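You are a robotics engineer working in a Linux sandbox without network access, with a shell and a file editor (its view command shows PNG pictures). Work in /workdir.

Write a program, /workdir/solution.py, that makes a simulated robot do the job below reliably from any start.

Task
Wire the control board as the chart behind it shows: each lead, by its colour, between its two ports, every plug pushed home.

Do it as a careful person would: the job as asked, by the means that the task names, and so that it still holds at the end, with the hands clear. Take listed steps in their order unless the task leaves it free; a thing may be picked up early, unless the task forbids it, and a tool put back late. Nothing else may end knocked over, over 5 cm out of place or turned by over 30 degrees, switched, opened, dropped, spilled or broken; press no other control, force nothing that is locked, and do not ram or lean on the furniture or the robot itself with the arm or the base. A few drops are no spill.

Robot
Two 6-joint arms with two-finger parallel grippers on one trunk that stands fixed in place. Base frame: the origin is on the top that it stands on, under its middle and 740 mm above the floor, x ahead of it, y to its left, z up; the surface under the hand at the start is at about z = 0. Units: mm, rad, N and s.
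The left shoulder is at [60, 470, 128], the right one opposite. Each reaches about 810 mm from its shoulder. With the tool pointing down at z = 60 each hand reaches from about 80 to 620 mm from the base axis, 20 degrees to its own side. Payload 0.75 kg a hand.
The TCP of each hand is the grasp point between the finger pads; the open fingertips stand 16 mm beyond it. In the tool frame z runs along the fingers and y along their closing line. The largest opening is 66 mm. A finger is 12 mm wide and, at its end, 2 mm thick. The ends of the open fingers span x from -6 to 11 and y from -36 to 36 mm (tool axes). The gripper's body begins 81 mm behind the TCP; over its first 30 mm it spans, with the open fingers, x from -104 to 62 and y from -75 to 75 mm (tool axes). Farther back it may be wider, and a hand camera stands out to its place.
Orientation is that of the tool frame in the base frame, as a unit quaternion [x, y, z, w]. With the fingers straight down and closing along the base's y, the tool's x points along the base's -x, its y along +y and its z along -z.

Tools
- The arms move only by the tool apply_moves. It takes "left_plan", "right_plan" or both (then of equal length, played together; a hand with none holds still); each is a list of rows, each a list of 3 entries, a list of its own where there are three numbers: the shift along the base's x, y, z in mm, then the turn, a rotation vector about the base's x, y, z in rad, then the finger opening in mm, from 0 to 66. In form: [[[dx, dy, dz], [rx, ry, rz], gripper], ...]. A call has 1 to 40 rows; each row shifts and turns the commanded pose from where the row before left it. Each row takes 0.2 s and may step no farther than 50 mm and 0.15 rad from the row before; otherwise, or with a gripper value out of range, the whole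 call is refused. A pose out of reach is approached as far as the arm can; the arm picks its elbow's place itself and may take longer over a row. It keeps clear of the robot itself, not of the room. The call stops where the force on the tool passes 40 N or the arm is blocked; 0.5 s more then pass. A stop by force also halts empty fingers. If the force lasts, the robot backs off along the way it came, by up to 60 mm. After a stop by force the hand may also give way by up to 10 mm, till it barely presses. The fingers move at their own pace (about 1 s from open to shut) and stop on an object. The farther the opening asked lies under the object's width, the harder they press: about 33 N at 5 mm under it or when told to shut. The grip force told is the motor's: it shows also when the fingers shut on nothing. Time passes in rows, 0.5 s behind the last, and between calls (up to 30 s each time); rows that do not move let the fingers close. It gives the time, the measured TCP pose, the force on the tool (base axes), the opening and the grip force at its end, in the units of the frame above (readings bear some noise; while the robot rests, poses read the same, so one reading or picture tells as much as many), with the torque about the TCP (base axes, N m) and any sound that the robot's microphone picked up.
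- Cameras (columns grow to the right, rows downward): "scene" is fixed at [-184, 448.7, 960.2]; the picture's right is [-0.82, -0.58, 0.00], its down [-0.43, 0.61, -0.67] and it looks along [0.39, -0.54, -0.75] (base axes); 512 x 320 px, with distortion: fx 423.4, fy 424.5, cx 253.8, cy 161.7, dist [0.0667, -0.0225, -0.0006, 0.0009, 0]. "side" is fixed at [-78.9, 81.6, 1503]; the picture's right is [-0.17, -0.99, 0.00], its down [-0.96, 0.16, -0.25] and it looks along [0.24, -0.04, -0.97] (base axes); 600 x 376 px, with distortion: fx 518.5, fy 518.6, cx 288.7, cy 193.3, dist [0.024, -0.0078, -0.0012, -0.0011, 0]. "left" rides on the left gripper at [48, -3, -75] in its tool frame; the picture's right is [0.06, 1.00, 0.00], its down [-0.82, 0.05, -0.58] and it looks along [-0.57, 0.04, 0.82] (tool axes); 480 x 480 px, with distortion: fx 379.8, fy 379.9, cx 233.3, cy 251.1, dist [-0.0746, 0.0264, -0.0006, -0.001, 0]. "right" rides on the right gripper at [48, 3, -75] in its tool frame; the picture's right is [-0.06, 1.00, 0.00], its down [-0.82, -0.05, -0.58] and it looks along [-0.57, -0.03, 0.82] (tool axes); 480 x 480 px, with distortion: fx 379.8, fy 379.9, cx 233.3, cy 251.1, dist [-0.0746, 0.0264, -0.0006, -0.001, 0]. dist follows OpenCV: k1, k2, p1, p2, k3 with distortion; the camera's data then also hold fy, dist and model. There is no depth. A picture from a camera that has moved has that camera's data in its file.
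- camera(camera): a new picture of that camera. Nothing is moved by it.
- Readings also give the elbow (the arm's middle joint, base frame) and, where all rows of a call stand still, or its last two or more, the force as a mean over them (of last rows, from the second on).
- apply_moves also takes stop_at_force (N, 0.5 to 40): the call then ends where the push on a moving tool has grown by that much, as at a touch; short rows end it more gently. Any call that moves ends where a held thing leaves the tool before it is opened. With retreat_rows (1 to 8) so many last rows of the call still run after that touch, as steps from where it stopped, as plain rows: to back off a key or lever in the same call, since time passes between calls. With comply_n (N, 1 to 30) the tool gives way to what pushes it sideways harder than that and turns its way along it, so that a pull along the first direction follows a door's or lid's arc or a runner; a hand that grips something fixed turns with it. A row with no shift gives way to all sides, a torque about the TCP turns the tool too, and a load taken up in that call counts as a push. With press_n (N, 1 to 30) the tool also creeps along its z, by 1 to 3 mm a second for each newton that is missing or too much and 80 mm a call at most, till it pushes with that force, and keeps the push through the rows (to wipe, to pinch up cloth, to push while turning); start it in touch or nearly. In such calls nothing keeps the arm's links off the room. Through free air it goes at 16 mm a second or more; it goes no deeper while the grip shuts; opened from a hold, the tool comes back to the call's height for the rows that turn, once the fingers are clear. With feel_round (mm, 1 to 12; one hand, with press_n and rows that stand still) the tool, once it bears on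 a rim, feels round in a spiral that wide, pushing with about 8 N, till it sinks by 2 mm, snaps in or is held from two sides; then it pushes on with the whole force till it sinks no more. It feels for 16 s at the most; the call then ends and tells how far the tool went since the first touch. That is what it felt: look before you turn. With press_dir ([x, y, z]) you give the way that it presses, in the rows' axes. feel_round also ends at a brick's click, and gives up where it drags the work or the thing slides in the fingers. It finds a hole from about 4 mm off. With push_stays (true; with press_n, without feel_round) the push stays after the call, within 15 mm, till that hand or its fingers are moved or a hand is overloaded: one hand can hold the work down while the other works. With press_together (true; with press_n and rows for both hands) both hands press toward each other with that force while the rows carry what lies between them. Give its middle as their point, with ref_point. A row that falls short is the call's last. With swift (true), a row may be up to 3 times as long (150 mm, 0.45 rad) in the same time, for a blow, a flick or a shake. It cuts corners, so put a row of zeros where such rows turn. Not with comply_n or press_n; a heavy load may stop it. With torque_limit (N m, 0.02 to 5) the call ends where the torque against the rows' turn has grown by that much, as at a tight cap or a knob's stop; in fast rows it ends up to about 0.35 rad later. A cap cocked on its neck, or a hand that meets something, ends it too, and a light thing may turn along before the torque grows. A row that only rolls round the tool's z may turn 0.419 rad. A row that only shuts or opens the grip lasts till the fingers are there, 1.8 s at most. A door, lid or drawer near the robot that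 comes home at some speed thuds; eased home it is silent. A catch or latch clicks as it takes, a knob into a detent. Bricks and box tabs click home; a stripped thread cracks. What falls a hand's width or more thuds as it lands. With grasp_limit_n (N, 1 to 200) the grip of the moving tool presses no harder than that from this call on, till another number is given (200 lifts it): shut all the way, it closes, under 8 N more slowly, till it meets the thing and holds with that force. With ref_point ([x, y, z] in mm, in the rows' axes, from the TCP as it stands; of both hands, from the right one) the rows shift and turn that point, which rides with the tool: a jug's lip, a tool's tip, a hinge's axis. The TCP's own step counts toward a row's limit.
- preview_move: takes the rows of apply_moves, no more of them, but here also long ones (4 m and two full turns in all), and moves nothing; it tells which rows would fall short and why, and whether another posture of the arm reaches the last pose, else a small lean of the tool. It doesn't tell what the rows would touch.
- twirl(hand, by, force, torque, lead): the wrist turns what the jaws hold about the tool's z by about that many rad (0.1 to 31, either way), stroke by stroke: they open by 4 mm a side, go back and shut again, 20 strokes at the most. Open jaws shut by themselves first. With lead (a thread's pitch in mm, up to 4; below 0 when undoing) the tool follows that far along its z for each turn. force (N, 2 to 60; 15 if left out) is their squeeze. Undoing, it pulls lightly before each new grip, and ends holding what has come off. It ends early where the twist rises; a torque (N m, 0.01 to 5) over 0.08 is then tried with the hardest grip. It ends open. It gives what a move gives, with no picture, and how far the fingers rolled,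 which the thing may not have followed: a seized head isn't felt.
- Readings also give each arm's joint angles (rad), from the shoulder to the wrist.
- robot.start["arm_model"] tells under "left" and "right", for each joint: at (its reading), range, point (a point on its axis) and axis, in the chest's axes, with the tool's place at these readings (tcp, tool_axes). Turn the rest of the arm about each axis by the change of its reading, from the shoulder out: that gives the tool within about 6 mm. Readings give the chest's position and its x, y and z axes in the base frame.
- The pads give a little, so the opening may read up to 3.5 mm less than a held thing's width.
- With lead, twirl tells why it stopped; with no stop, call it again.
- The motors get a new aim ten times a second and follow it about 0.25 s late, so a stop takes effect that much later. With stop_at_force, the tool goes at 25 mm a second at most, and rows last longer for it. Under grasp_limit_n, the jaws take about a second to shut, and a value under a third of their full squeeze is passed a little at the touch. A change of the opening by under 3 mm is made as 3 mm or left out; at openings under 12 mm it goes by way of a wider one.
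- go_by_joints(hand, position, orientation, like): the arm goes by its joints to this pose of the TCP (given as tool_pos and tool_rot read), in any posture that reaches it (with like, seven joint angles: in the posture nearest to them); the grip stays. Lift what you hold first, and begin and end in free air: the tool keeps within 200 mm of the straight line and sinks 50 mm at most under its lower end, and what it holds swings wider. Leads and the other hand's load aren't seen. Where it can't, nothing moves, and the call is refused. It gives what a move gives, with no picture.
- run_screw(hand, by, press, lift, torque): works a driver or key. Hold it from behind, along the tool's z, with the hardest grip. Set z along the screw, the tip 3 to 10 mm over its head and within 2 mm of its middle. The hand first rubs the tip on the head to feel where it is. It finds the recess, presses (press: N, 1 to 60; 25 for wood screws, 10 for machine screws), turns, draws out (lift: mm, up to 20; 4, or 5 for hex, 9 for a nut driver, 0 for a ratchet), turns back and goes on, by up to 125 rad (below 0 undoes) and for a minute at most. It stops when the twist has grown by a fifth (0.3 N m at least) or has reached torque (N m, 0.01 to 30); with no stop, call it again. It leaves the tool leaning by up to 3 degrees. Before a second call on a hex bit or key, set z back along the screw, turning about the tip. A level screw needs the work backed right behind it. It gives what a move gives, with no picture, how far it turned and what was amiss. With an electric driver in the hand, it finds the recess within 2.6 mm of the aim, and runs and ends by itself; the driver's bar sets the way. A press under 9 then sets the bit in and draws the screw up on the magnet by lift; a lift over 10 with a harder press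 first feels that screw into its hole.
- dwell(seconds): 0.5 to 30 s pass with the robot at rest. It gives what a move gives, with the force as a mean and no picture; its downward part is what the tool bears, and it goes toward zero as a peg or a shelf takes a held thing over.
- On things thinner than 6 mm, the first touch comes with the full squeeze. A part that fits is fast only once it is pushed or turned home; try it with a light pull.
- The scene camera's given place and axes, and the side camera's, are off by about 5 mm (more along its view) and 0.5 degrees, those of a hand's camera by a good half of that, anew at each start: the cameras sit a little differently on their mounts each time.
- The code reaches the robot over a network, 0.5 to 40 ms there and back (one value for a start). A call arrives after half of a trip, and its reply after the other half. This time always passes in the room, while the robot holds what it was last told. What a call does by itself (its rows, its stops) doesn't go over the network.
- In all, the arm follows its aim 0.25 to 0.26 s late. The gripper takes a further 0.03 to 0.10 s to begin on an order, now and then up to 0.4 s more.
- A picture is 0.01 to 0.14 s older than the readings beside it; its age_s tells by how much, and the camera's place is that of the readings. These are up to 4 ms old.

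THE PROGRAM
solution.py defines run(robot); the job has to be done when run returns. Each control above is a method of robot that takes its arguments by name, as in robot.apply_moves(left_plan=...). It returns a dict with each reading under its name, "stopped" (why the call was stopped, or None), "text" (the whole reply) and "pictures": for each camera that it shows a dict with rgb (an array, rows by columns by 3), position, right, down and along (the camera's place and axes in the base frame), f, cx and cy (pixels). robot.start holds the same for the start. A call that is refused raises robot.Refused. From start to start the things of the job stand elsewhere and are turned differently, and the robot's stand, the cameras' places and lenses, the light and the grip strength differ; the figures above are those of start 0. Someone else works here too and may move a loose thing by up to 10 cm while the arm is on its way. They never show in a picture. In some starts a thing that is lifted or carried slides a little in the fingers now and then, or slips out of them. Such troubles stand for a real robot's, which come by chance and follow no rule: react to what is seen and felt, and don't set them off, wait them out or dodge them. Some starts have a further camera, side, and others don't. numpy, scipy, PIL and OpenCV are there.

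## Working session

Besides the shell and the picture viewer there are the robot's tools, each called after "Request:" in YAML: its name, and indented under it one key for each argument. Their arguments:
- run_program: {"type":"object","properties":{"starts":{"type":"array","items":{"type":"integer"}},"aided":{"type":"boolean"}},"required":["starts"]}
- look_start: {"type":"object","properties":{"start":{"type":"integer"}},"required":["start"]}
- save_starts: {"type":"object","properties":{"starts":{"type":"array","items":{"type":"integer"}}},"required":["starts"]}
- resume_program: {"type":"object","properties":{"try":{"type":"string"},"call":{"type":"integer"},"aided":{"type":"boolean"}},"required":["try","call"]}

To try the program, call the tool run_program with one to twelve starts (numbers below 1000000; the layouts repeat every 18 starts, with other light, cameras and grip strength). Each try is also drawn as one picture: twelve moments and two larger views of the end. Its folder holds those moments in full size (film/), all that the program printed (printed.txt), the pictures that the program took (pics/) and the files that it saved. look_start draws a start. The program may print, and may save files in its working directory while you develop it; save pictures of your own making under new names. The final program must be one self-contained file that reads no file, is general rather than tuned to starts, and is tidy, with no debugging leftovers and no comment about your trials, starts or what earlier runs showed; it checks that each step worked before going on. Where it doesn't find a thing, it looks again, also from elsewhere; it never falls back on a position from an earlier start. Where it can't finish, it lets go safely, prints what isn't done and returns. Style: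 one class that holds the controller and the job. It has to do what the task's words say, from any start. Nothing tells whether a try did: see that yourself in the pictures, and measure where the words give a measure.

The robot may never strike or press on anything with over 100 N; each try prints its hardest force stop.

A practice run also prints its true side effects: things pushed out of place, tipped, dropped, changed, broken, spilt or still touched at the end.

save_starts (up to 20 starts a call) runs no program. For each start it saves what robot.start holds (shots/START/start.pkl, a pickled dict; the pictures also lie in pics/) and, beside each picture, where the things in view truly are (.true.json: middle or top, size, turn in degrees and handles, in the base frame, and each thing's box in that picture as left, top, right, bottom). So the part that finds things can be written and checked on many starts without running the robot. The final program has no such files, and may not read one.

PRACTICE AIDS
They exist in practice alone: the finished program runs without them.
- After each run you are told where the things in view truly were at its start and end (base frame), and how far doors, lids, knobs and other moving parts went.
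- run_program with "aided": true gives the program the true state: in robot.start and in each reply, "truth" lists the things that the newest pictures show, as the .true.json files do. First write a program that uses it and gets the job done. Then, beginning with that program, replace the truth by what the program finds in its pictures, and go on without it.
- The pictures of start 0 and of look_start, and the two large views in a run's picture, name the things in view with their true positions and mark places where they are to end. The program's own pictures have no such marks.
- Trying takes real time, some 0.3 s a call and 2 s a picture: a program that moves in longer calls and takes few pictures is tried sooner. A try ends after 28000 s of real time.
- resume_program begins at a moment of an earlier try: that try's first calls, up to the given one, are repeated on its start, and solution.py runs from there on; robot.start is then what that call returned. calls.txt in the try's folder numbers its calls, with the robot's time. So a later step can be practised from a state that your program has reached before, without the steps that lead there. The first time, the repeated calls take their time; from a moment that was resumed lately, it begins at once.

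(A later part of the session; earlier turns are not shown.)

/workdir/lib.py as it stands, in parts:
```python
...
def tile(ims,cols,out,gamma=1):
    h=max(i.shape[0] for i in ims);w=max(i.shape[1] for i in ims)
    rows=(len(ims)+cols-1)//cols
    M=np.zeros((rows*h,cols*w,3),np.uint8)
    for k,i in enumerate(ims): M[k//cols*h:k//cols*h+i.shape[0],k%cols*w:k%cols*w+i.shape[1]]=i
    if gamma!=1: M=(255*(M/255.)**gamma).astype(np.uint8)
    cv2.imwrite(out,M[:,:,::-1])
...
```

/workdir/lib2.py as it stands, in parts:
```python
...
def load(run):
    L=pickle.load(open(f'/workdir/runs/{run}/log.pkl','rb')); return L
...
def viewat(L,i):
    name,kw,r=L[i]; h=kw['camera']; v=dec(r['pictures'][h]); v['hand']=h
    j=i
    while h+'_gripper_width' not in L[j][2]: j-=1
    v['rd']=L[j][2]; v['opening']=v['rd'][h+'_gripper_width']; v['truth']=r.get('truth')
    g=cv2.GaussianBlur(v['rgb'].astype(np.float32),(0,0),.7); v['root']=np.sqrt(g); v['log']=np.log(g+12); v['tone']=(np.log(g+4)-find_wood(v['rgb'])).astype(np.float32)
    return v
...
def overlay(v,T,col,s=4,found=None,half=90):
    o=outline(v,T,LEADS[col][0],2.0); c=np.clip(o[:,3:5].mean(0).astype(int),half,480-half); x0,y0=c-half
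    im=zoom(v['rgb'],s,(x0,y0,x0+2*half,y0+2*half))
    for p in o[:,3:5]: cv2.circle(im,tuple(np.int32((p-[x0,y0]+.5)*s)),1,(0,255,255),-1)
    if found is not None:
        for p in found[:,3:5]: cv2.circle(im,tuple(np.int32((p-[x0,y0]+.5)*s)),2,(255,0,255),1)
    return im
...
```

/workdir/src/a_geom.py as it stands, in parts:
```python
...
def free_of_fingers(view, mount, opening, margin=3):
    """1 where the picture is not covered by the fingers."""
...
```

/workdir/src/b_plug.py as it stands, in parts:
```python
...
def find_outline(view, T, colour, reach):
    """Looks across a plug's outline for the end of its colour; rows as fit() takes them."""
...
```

Request:
run_program:
  starts: [2,7]
  aided: true

```text
start 2: the program ran to its end; ended at 417 s after 274 calls; force stops 0; side effects: none; picture: runs/008_start2/film.png
truly, at the start (base frame, mm): red lead middle [302.0, 133.0, 3.0]; red plug middle [303.0, 264.0, 6.0], turned -1.0 degrees; red plug middle [301.0, 3.0, 6.0], turned 179.0 degrees; blue lead middle [183.0, 108.0, 3.0]; blue plug middle [181.0, 241.0, 7.0], turned 1.0 degrees; blue plug middle [186.0, -24.0, 7.0], turned -179.0 degrees; white lead middle [350.0, 191.0, 3.0]; white plug middle [343.0, 321.0, 6.0], turned 3.0 degrees; white plug middle [357.0, 60.0, 6.0], turned -177.0 degrees; orange lead middle [358.0, -277.0, 3.0]; orange plug middle [347.0, -146.0, 6.0], turned 5.0 degrees; orange plug middle [368.0, -407.0, 6.0], turned -175.0 degrees; yellow lead middle [180.0, -196.0, 3.0]; yellow plug middle [131.0, -73.0, 7.0], turned 22.0 degrees; yellow plug middle [229.0, -319.0, 7.0], turned -158.0 degrees; green lead middle [305.0, -264.0, 3.0]
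truly, at the end (base frame, mm): red lead middle [334.0, 201.0, 18.0]; red plug middle [405.0, 242.0, 25.0], turned -90.0 degrees; red plug middle [406.0, 183.0, 24.0], turned -90.0 degrees; blue lead middle [183.0, 108.0, 3.0]; blue plug middle [181.0, 241.0, 7.0], turned 1.0 degrees; blue plug middle [186.0, -24.0, 7.0], turned -179.0 degrees; white lead middle [326.0, 46.0, 3.0]; white plug middle [363.0, 160.0, 6.0], turned -45.0 degrees; white plug middle [381.0, -55.0, 6.0], turned -130.0 degrees; orange lead middle [331.0, -121.0, 16.0]; orange plug middle [401.0, -61.0, 23.0], turned -89.0 degrees; orange plug middle [401.0, -162.0, 23.0], turned -90.0 degrees; yellow lead middle [180.0, -196.0, 3.0]; yellow plug middle [131.0, -73.0, 7.0], turned 22.0 degrees; yellow plug middle [229.0, -319.0, 7.0], turned -158.0 degrees; green lead middle [319.0, -242.0, 11.0]

start 7: the program crashed; ended at 132 s after 84 calls; force stops 1, the hardest at 45 N; side effects: none; picture: runs/008_start7/film.png
truly, at the start (base frame, mm): red lead middle [227.0, 176.0, 3.0]; red plug middle [230.0, 307.0, 6.0], turned -2.0 degrees; red plug middle [223.0, 46.0, 6.0], turned 178.0 degrees; blue lead middle [154.0, 34.0, 3.0]; blue plug middle [165.0, 166.0, 7.0], turned -5.0 degrees; blue plug middle [142.0, -98.0, 7.0], turned 175.0 degrees; white lead middle [290.0, 132.0, 3.0]; white plug middle [301.0, 262.0, 6.0], turned -5.0 degrees; white plug middle [278.0, 2.0, 6.0], turned 175.0 degrees; orange lead middle [316.0, -274.0, 3.0]; orange plug middle [305.0, -144.0, 6.0], turned 5.0 degrees; orange plug middle [328.0, -404.0, 6.0], turned -175.0 degrees; yellow lead middle [172.0, -143.0, 3.0]; yellow plug middle [172.0, -10.0, 7.0], turned 0.0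 degrees; yellow plug middle [173.0, -275.0, 7.0], turned -180.0 degrees; green lead middle [242.0, -230.0, 3.0]
truly, at the end (base frame, mm): red lead middle [227.0, 176.0, 3.0]; red plug middle [230.0, 307.0, 6.0], turned -2.0 degrees; red plug middle [223.0, 46.0, 6.0], turned 178.0 degrees; blue lead middle [154.0, 34.0, 3.0]; blue plug middle [165.0, 166.0, 7.0], turned -5.0 degrees; blue plug middle [142.0, -98.0, 7.0], turned 175.0 degrees; white lead middle [255.0, 7.0, 3.0]; white plug middle [344.0, 88.0, 6.0], turned -73.0 degrees; white plug middle [256.0, -107.0, 6.0], turned -156.0 degrees; orange lead middle [316.0, -274.0, 3.0]; orange plug middle [305.0, -144.0, 6.0], turned 5.0 degrees; orange plug middle [328.0, -404.0, 6.0], turned -175.0 degrees; yellow lead middle [172.0, -143.0, 3.0]; yellow plug middle [172.0, -10.0, 7.0], turned 0.0 degrees; yellow plug middle [173.0, -275.0, 7.0], turned -180.0 degrees; green lead middle [248.0, -225.0, 3.0]
Traceback (most recent call last):
  File "solution.py", line 1006, in run
    try: job(tap)
         ~~~^^^^^
  File "solution.py", line 1000, in job
    H=pick(w,h,col,P)
  File "solution.py", line 962, in pick
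    say('held',wd,w.reply[h+'_gripper_width'],q.round(2),degs(Z),degs(offset(G@H)))
                                              ^^^^^^^
AttributeError: 'float' object has no attribute 'round'
```

```bash
cd /workdir; cut -c1-260 runs/008_start2/out.txt
```

```text
[8] found right [416.9 -31.2   0.    0. ]
[22] calib right True [ 0.1 -0.   0.   2.2 -1.4  0.5] [-2.4  0.4  2.9 -0.2 -0.   0. ] [-2.2 -0.7 -3.6 -0.1 -0.1 -0. ]
[36] calib left True [ 0.7  0.1  0.2 -2.8 -1.9  0.9] [-2.3 -0.   3.7 -0.2 -0.2 -0. ] [ 0.2 -6.2 -2.5 -0.1  0.2 -0.1]
[43] PLUG white 3 left [346.  339.5] [ 0.9  0.6  1.4 -0.2  1.   1. ]
[45] hover 0.7 [ 2.3  0.9 -0.3 -3.  -0.6  3.1]
[47] up 16 [-0.1 -0.4  0.4  0.2  0.2  0.4] 0.7 [ 0.  -0.8 -2.7 -3.6 -2.4 -0.5] [1.3, -1.4, 2.1]
[51] up 0 [ 1.   1.  -0.2  0.3  0.  -0.7] 0.71 [ 0.6 -0.4 -3.9 -3.9 -2.7  0.4] [-2.6, 2.0, 0.3]
[54] held 14.8 14.8 0.62 [-0.4  0.  -3.8  0.  -2.5  0. ] [-2.2 -0.1 -2.6 -0.4 -3.4  0.1]
[56] carried 7 0.65 [-2.9  0.   1.2 -0.2 -0.9  0.3]
[59] at 12 0 [-11.8   1.9  -2.6   0.7   0.2  -0.1] 0.82 [-1.3  0.  -0.1  0.3 -0.3 -0. ] (array([-15.9,  -1.2,  -1.1,   0.3]), 85) [-4.6, 3.4, 0.4]
[62] at 3 0 [-0.2  1.4  1.2  0.2 -0.5  0.3] 0.78 [-1.7  0.   0.7  0.4 -3.9 -0. ] (array([-3.9, -2.7,  3.9,  1.3]), 86) [0.2, -2.2, 4.4]
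[65] start [-0.4 -1.4 -0.1 -0.2 -0.5  0.2] [0.7, -1.4, -4.3]
[66]       !! ['the left tool went since the first touch: [12.6, -0.6, 12.4]', 'stopped in row 3 (left hand): it sank and bears again, or is held from two sides; the commanded pose is now the measured one']
[66] felt [12.2 -7.3 19.1 -1.3  0.9  0. ] [-0.3, 0.3, -0.3] 14.8
[67] seen 7 [11.4 -8.3 19.4 -1.3  0.8  0. ] 0.52 [-3.4 -0.   5.4  0.1  8.9  0. ] (array([  3.4, -10.8,  24.9,   0.2]), 39)
[68] opened [11.6 -8.2 19.5 -1.3  0.7  0. ] [-3.6, 2.2, 0.1]
[70] END white 3 (array([-16.6,  19.9, -14.1,  33.2]), 90)
[76] PLUG white 5 right [ 369.1 -135.7] [ 1.   0.8  1.  -0.3  1.2  1.1]
[78] hover 0.66 [ 2.   0.9 -1.4 -0.3 -1.5  1.2]
[80] up 16 [-3.7 -2.9 -3.7 -0.8  0.6 -0.2] 0.76 [ 0.1  0.2 -2.4 -1.3 -2.7  0.1] [-0.1, 2.1, 2.3]
[84] up 0 [ 0.4  0.6  5.   0.6 -0.1 -0.3] 0.68 [ 1.2  2.5 -3.3 -1.9 -4.   0.2] [-0.9, 0.4, 18.8]
[87] held 15.0 15.0 0.55 [ 1.6  0.  -8.2  0.  -4.4  0. ] [-3.2 -0.  -4.6 -0.  -3.9  0.5]
[90] carried 7 0.57 [-1.1  0.1 -0.5  0.8  0.6 -0.3]
[93] at 12 5 [-13.3   1.4  -0.8  -0.1   0.5   0.3] 0.64 [-0.4 -0.   1.6 -0.1 -0.7  0.1] (array([-16.5,  -0.7,   3.9,   0.1]), 87) [-4.4, -7.3, 0.3]
[96] at 3 0 [-3.1 -0.3  0.2  0.1  0.  -0.2] 0.6 [-0.3 -0.   0.4 -0.1  0.8  0. ] (array([-6.5, -1.7,  4.9,  0.1]), 87) [-2.7, -3.2, -0.1]
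[99] start [-2.3  0.4 -2.6 -0.1  0.4  0.1] [-0.4, -0.8, 2.6]
[100]       !! ['the right tool went since the first touch: [11.6, 4.3, 8.2]', 'stopped in row 3 (right hand): it sank and bears again, or is held from two sides; the commanded pose is now the measured one']
[100] felt [10.4  7.5  1.1 -0.1  3.2  0.4] [1.4, 3.1, 0.5] 14.6
[101] seen 0 [10.4  7.5  1.1 -0.1  3.2  0.4] 0.61 [-3.9  0.1  5.4 -0.6  9.2 -0.1] (array([2.5, 5.3, 8.9, 0.1]), 45)
[102] opened [10.6  7.7  1.1 -0.   3.2  0.5] [3.5, 4.2, 1.0]
[104] END white 5 (array([-24.9, -52.8, -14.1, -39.9]), 90)
[110] PLUG orange 6 right [ 347.6 -131. ] [ 1.   0.6  1.3 -0.3  1.1  1. ]
[112] hover 0.95 [ 3.2  1.3 -2.9  0.2 -1.5  4.8]
[114] up 16 [ 0.6 -1.7  0.  -0.4  0.  -0.5] 0.92 [ 1.2  0.  -4.7 -0.2 -3.9 -0.2] [-4.0, -3.8, 1.3]
[118] up 0 [-0.3 -0.4 -0.8 -0.1  0.1 -0.1] 0.88 [ 0.6  0.  -4.5 -0.9 -5.7 -0.1] [4.3, 3.5, -2.7]
[121] held 11.2 11.2 0.8 [ 1.   0.  -3.8  0.  -5.8  0. ] [-0.3 -0.1 -1.4  0.  -7.  -0.3]
[123] carried 5 0.92 [-0.1 -0.   0.3 -0.  -0.3  0. ]
[126] at 12 5 [-11.8  -0.6  -1.6  -0.4   0.1  -0.1] 0.92 [ 0.   0.   0.1  0.  -0.7  0. ] (array([-16. ,  -1.2,   3.9,   1.1]), 82) [-0.6, -1.1, -4.2]
[129] at 3 0 [-1.1 -1.1  0.6 -0.1 -0.4 -0. ] 0.96 [-0.2  0.1  0.3 -0.  -0.3  0.2] (array([-6. , -2.2,  4.9,  1.1]), 83) [-5.1, -6.7, -0.5]
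[132] start [-3.5  0.2 -4.4 -0.1  0.6 -0.1] [4.9, 7.2, -0.5]
[133]       !! ['the right tool went since the first touch: [5.1, -0.5, -2.2]', 'stopped in row 3 (right hand): it sank and bears again, or is held from two sides; the commanded pose is now the measured one']
[133] felt [ 6.8  0.2 -0.1  0.1  2.7  1.1] [-1.8, -2.4, -1.5] 11.4
[134] seen 0 [ 6.8  0.2 -0.1  0.1  2.7  1.1] 0.89 [-1.2  0.   2.5  0.  -5.2 -0.4] (array([ 2. , -1.2,  5.9,  1.1]), 84)
[135] opened [ 6.8  0.2 -0.1  0.1  2.7  1.1] [-1.5, -1.4, -0.6]
[137] END orange 6 (array([ 1. , -1.2,  2.9,  1.1]), 93)
[143] PLUG orange 8 right [ 315. -281.] [ 0.8  0.4  1.7 -0.3  0.9  1. ]
[146] hover 0.96 [-0.9  1.1 -2.5 -0.   0.1  4.5]
[148] up 16 [-0.9  0.2  0.7  0.3 -0.2 -0.3] 0.94 [ 0.  -0.2 -3.7 -0.   1.  -0.1] [-3.2, -2.6, 1.4]
[152] up 0 [ 1.5  1.5  0.4 -0.  -0.3  0.2] 0.73 [-0.2  0.  -4.8 -0.6 -1.  -0.4] [-2.4, -3.4, 1.5]
[155] held 11.1 11.1 0.59 [ 1.2  0.  -5.2  0.  -0.9  0. ] [ 2.2 -0.  -5.8 -0.  -1.7 -0. ]
[157] carried 7 1.0 [ 0.4 -0.1  1.6  0.1 -1.9 -0.2]
[160] at 12 7 [-11.1  -2.2   0.3  -0.5   0.1  -0.3] 0.86 [-0.5 -0.   0.7  0.  -1.8 -0.1] (array([-15.8,  -3.4,   5.9,   0.1]), 86) [-3.4, -4.7, 0.4]
[163] at 3 7 [-3.6  0.6  1.3  0.   0.1 -0.1] 0.5 [-0.5  0.1 -0.4  0.  -0.4 -0. ] (array([-7.8, -0.3,  6.9,  0.1]), 86) [-1.4, -1.0, -3.2]
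[165] start [-1.2 -0.6 -0.5  0.  -0.  -0.3] [-3.5, -4.2, 0.5]
[166]       !! ['the right tool went since the first touch: [5.7, -0.1, -2.7]', 'stopped in row 3 (right hand): it sank and bears again, or is held from two sides; the commanded pose is now the measured one']
[166] felt [ 5.9  0.3 -4.9 -0.5  2.2 -0.2] [1.2, 0.9, 2.7] 11.4
[167] seen 5 [ 6.6  0.2 -5.  -0.5  2.1 -0.1] 0.52 [-0.9 -0.1  3.5  0.  -6.8 -0.5] (array([ 1.2, -1.3,  1.9,  0.1]), 96)
[168] opened [ 7.2  0.7 -4.4 -0.4  2.1 -0.1] [-0.2, -0.9, -0.3]
[170] END orange 8 (array([ 1.2, -1.3,  2.9,  0.1]), 94)
[176] PLUG green 10 right [ 313. -407.] [ 0.6  0.2  2.  -0.3  0.8  0.8]
[179] hover 1.0 [-0.7  0.7 -2.5  3.1 -1.1  2.9]
[181] up 16 [ 0.3  0.5  1.7  0.2 -0.4  0.6] 1.0 [ 0.  -0.5 -3.2  0.7 -2.  -0.3] [-3.1, -1.4, 1.4]
[185] up 0 [-1.  -1.  -0.1 -0.2 -0.2  0.7] 1.0 [ 0.2  0.2 -3.2  0.8 -2.5 -0.1] [4.4, 2.7, -2.4]
[188] held 14.8 14.8 1.05 [-0.8  0.  -3.1  0.  -2.3  0. ] [-0.7 -0.1 -3.3  0.  -2.1 -0.2]
[190] carried 7 0.97 [ 0.2 -0.  -0.2 -0.2  0.1 -0.2]
[193] at 12 5 [-11.   -0.1   0.8  -0.3   0.2  -0.2] 0.92 [ 0.3 -0.1  0.  -0.1 -2.1 -0.2] (array([-412.8,  261.6,  -20.2,    0.1]), 0) [-0.3, -0.4, -4.6]
[196] at 3 4 [-3.4  0.9 -0.   0.3 -0.1  0.2] 0.95 [ 0.5  0.  -0.4 -0.3 -1.3 -0. ] (array([-412.7,  261.8,  -20.2,    0.1]), 0) [-4.2, -2.7, 1.0]
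[199] start [-1.2 -0.2 -0.5 -0.2  0.1  0.2] [4.4, 3.4, -2.3]
[200]       !! ['the right tool went since the first touch: [10.9, 0.5, -0.1]', 'heard: snap', 'stopped in row 3 (right hand): it sank and bears again, or is held from two sides; the commanded pose is now the measured one']
[200] felt [11.1  0.5  0.3 -0.2  1.   0.6] [-0.8, -0.7, 3.4] 14.8
[201] seen 0 [11.1  0.5  0.3 -0.2  1.   0.6] 0.67 [-0.6 -0.1  0.4  0.5 -0.4 -0.4] (array([-412.7,  261.8,  -20.2,    0.1]), 0)
[202] opened [11.1  0.5  0.3 -0.2  1.   0.8] [-0.3, -0.3, 0.4]
[204] END green 10 (array([-412.7,  261.8,  -20.2,    0.1]), 0)
[210] none green
[217] PLUG red 0 left [311.  256.2] [ 0.6  0.2  1.9 -0.2  0.8  0.8]
[219] hover 0.98 [-1.1 -0.3 -3.9  0.2 -1.4  0.8]
[221] up 16 [-1.3  1.5  0.2 -0.  -0.1  0.2] 0.88 [ 4.3 -0.4 -7.7  0.4 -1.9 -0.2] [1.0, 0.6, 1.9]
[223] up 0 [ 0.3  0.6  0.3 -0.   0.2  0. ] 0.84 [ 0.2 -0.1 -7.5  1.1 -1.9 -0.7] [0.7, -0.9, 3.1]
[226] held 11.2 11.2 0.67 [-0.4  0.  -7.8  0.  -1.9  0. ] [-1.2  0.1 -7.  -0.  -1.6 -0. ]
[228] carried 7 0.81 [-0.9 -0.   0.9  0.  -1.3  0.1]
[231] at 12 5 [-10.7   0.2   0.4   0.4   0.   -0.6] 0.84 [ 0.1  0.1 -0.   0.  -0.8  0. ] (array([-18. ,   0.3,   6.8,   0.1]), 86) [-5.2, 3.3, 0.3]
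[234] at 3 0 [-1.8  0.3  0.9  0.2 -0.3 -0.2] 0.79 [-0.8  0.1 -1.3  0.  -0.1  0.1] (array([-9. ,  0.4,  6.8,  0.1]), 87) [-4.3, 2.4, 0.1]
[235] start [-1.8  0.5 -0.1 -0.3  0.4  0.5] [-6.2, 3.4, -0.6]
[236]       !! ['the left tool went since the first touch: [6.7, 0.0, -1.3]', 'heard: snap', 'stopped in row 3 (left hand): it sank and bears again, or is held from two sides; the commanded pose is now the measured one']
[236] felt [11.6 -0.6 -2.6  0.6  2.8 -0.1] [-1.8, 2.7, 0.8] 11.2
[237] seen 0 [11.6 -0.6 -2.6  0.6  2.8 -0.1] 0.62 [-1.9 -0.1 -0.2 -0.  -0.  -0.1] (array([ 5. , -0.6,  4.8,  0.1]), 86)
[238] opened [11.7 -0.5 -2.6  0.6  2.8 -0.2] [-2.7, 1.1, 0.0]
[240] END red 0 (array([ 5. , -0.6,  4.8,  0.1]), 87)
[241]       !! ['left hand out of reach, approached as far as the arm can: row 12 (row 12: the arm is stretched; short by 4.0 mm and 0.017 rad)']
[247] PLUG red 1 left [246.1  47.8] [ 0.7  0.3  1.8 -0.2  0.9  0.9]
[249] hover 0.98 [-2.1  0.1 -1.9  0.1  0.6  0. ]
[251] up 16 [-0.9  1.1 -1.2  0.4 -0.   0. ] 0.83 [ 0.9 -0.3 -4.6  0.7 -0.6 -0.5] [0.9, -1.4, 2.2]
[255] up 0 [-1.  -0.  -1.3  0.   0.2  0.3] 0.79 [-0.2 -0.6 -5.2  1.1  0.4 -0.2] [-0.2, 0.1, -3.1]
[258] held 11.4 11.4 0.85 [-0.6  0.  -3.9  0.   0.4  0. ] [-2.2 -0.  -3.4  0.1 -0.7 -0.2]
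[260] carried 5 0.96 [-0.3  0.   0.1  0.1 -0.8 -0.1]
[263] at 12 5 [-10.5   1.1   0.4   0.2  -0.   -0. ] 0.93 [ 0.4  0.   0.2  0.  -2.6 -0.1] (array([-16. ,  -0. ,   5.8,  -0.9]), 89) [-1.5, 0.4, -3.4]
[266] at 3 0 [-1.6 -0.3  0.7 -0.2 -0.1  0.1] 0.93 [ 0.1 -0.  -0.   0.  -0.3 -0.3] (array([-7. , -0.6,  5.8,  0.1]), 89) [-4.9, 4.5, 0.0]
[267] start [-1.6 -0.3  0.7 -0.2 -0.1  0.1] [-4.5, 3.2, 0.5]
[268]       !! ['the left tool went since the first touch: [8.6, 0.0, -0.8]', 'heard: snap', 'stopped in row 3 (left hand): it sank and bears again, or is held from two sides; the commanded pose is now the measured one']
[268] felt [10.7  0.1 -2.6  0.9  2.5 -0.4] [0.7, -0.4, 2.8] 11.4
[269] seen 0 [10.7  0.1 -2.6  0.9  2.5 -0.4] 0.62 [-2.3 -0.1  1.6 -0.  -5.4 -0.1] (array([ 6. , -0.6,  3.8,  0.1]), 90)
[270] opened [10.7  0.1 -2.6  0.9  2.5 -0.4] [0.7, 0.6, -1.2]
[272] END red 1 (array([ 6. , -0.6,  3.8,  0.1]), 90)
```

```bash
cd /workdir; cat >> lib2.py <<'E'
def noted(L,i):
    v=viewat(L,i); n=L[i][2].get('note',{}); v.update(n); v['free']=free_of_fingers(v,n['mount'],v['opening']); return v
def show(run,idx,out='v/a.png',cols=4,s=2,half=110,rois=True):
    L=load(run); ims=[]
    for i in idx:
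        v=noted(L,i)
        if 'plug' in v and rois: im=overlay(v,v['plug'],v['col'],s,find_outline(v,v['plug'],v['col'],2),half)
        else: im=cv2.resize(v['rgb'],(2*half*s,)*2,interpolation=cv2.INTER_AREA)
        cv2.putText(im,f"{i} {v.get('stage','')}",(3,14),0,.5,(255,255,0)); ims.append(im)
    tile(ims,cols,out)
E
python3 -c "
from lib2 import *
show('008_start2',[45,51,54,56,59,62,67,70,193,196,201,204])"
```

```text
(no output)
```

View /workdir/v/a.png

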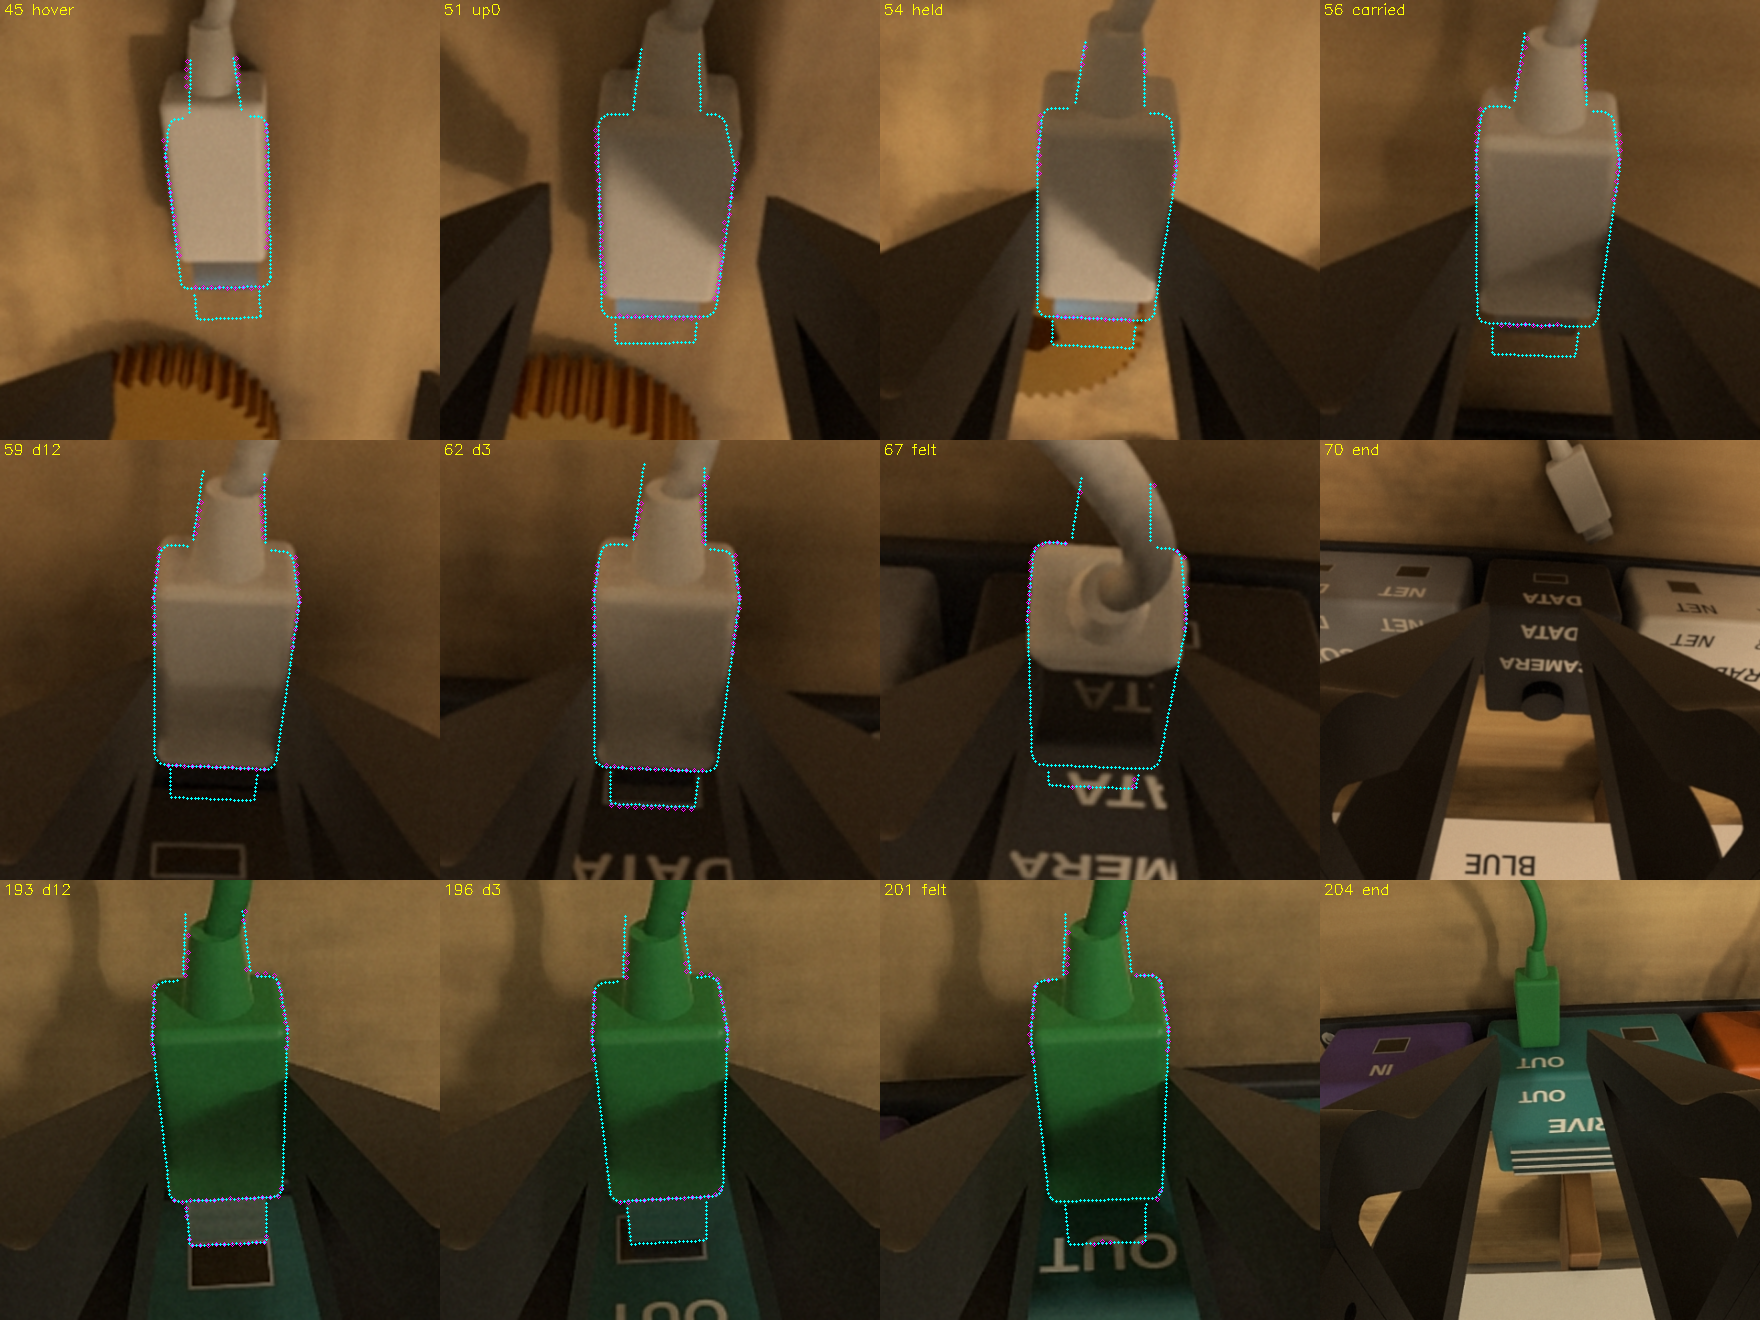

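View /workdir/runs/008_start2/film.png

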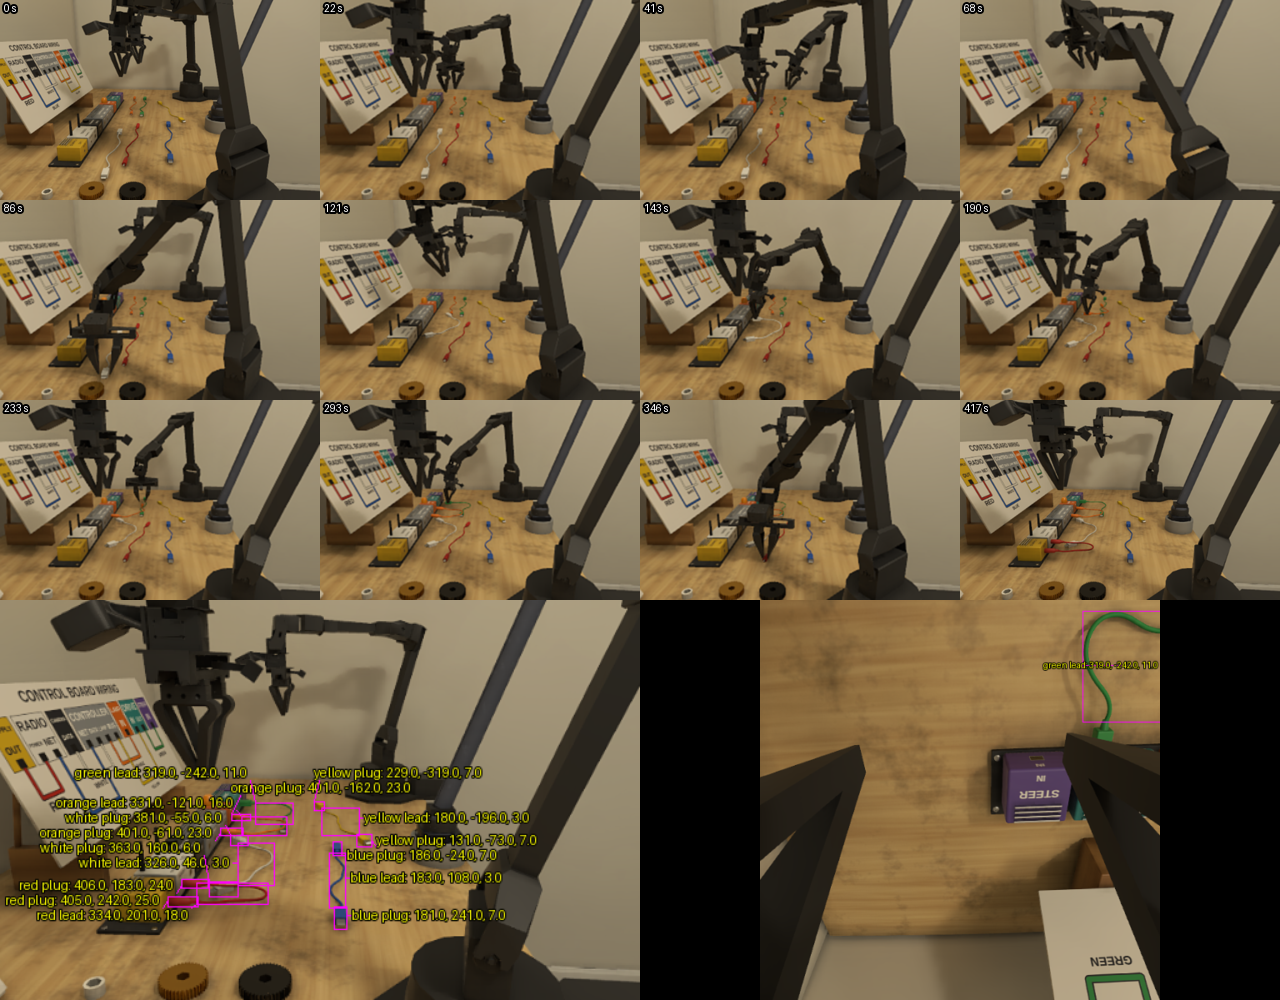

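```bash
cd /workdir; python3 - <<'E'
from lib2 import *
ims=[]
for run,idx in (('008_start2',[45,51,54,56,62,84,90]),('008_start7',[47,54])):
  L=load(run)
  for i in idx:
    if L[i][0]!='camera': print('skip',i); continue
    v=noted(L,i); t=v['tone'][20:280,140:340]; s=t[...,2]-t[...,0]
    a=cv2.applyColorMap(np.uint8(np.clip((s+.3)/1.1,0,1)*255),cv2.COLORMAP_TURBO)[...,::-1]
    g=v['log'][20:280,140:340]; m=np.sqrt((cv2.Sobel(g,-1,1,0)**2+cv2.Sobel(g,-1,0,1)**2).sum(-1))
    ims.append(np.vstack([v['rgb'][20:280,140:340],a,np.uint8(np.clip(m*250,0,255))[...,None].repeat(3,2)]))
tile(ims,9,'v/a.png')
E
cut -c1-220 runs/008_start7/out.txt | tail -22
```

```text
skip 47
skip 54
[8] found right [367.8 -40.8   0.    0. ]
[22] calib right True [ 0.1  0.   0.2 -1.5  0.1  0.6] [-2.4  0.8  3.4 -0.2 -0.   0. ] [ 0.3 -2.   4.6 -0.1  0.   0.4]
[34] calib left True [ 1.1  0.4 -0.2 -2.9 -0.4 -1.2] [-2.6 -0.8  3.3 -0.  -0.2  0. ] [-0.6 -4.1 -4.6 -0.1  0.  -0.1]
[41] PLUG white 3 left [303.7 278.9] [ 1.   0.5  1.6 -0.2  1.   1.2]
[43] hover 0.71 [ 2.1 -0.3 -0.1 -1.6 -0.7  0.5]
[45] up 16 [-0.5  0.4 -0.3  0.1  0.3  0.5] 0.73 [-0.6 -0.4 -1.4 -2.2 -2.1 -0.3] [-0.1, -0.9, 3.2]
[48] up 0 [-0.1 -0.3 -0.4 -0.1 -0.1 -0.1] 0.66 [-1.  -0.5 -2.3 -2.8 -3.3  0.1] [-3.2, 3.7, 0.3]
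[51] held 14.8 14.8 0.64 [-0.7  0.  -1.9  0.  -3.4  0. ] [-1.5 -0.2 -0.8 -0.3 -3.6  0.4]
[53] carried 7 0.71 [-2.9  0.1 -0.3 -0.2 -0.8  0.3]
[56] at 12 6 [-10.9  -0.4  -0.1   0.7  -0.1  -0. ] 0.85 [-0.5  0.   0.5  0.1 -0.4  0.1] (array([-9.1, -0.1,  1.9,  0.2]), 86) [-3.7, 6.1, -0.5]
[59] at 3 0 [-1.4 -1.  -0.1 -0.3 -0.1  0.1] 0.82 [-0.7 -0.1  0.8  0.1 -0.7 -0.2] (array([-0.1, -0.1,  1.9,  0.2]), 86) [2.7, -6.6, -1.4]
[62] start [-1.1  1.  -0.8  0.2 -0.2 -0.1] [-3.8, 4.6, -1.0]
[63]       !! ['the left tool went since the first touch: [11.5, 1.2, 7.0]', 'stopped in row 3 (left hand): it sank and bears again, or is held from two sides; the commanded pose is now the measured one']
[63] felt [ 9.3  2.1  5.3  1.6  2.5 -0.3] [0.7, -1.0, 0.5] 14.8
[64] seen 5 [ 9.5  2.5  5.6  1.5  2.5 -0.3] 0.55 [-3.   0.   4.6  0.2  6.1 -0. ] (array([ 7.1,  2.7, 10.9,  0.2]), 43)
[65] opened [ 9.9  1.5  5.7  1.2  2.4 -0.3] [1.4, -3.7, 3.1]
[67] END white 3 (array([ -3.1,  11.9, -14.1,  18.2]), 90)
[73] PLUG white 5 right [ 247.4 -111.7] [ 1.1  0.7  1.3 -0.2  1.1  1.2]
[75] hover 0.79 [-0.7  0.2 -2.9  0.7  1.7  1.9]
[77] up 16 [-3.5 -3.6 -1.9 -0.2  0.1 -0.5] 0.69 [-0.1  0.2 -3.2  1.1 -0.8 -0. ] [0.2, 1.3, 3.1]
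[80]       !! ['stopped in row 2 (right hand): the force on the tool passed its limit at 45 N (the readings are from after the stop); the commanded pose is now the measured one']
[81] up 0 [-0.3 -0.   6.8  0.4  0.1  0.2] 0.8 [ 2.2  0.6 -4.5  2.4  1.4 -1.6] [-2.0, -0.8, 5.5]
```

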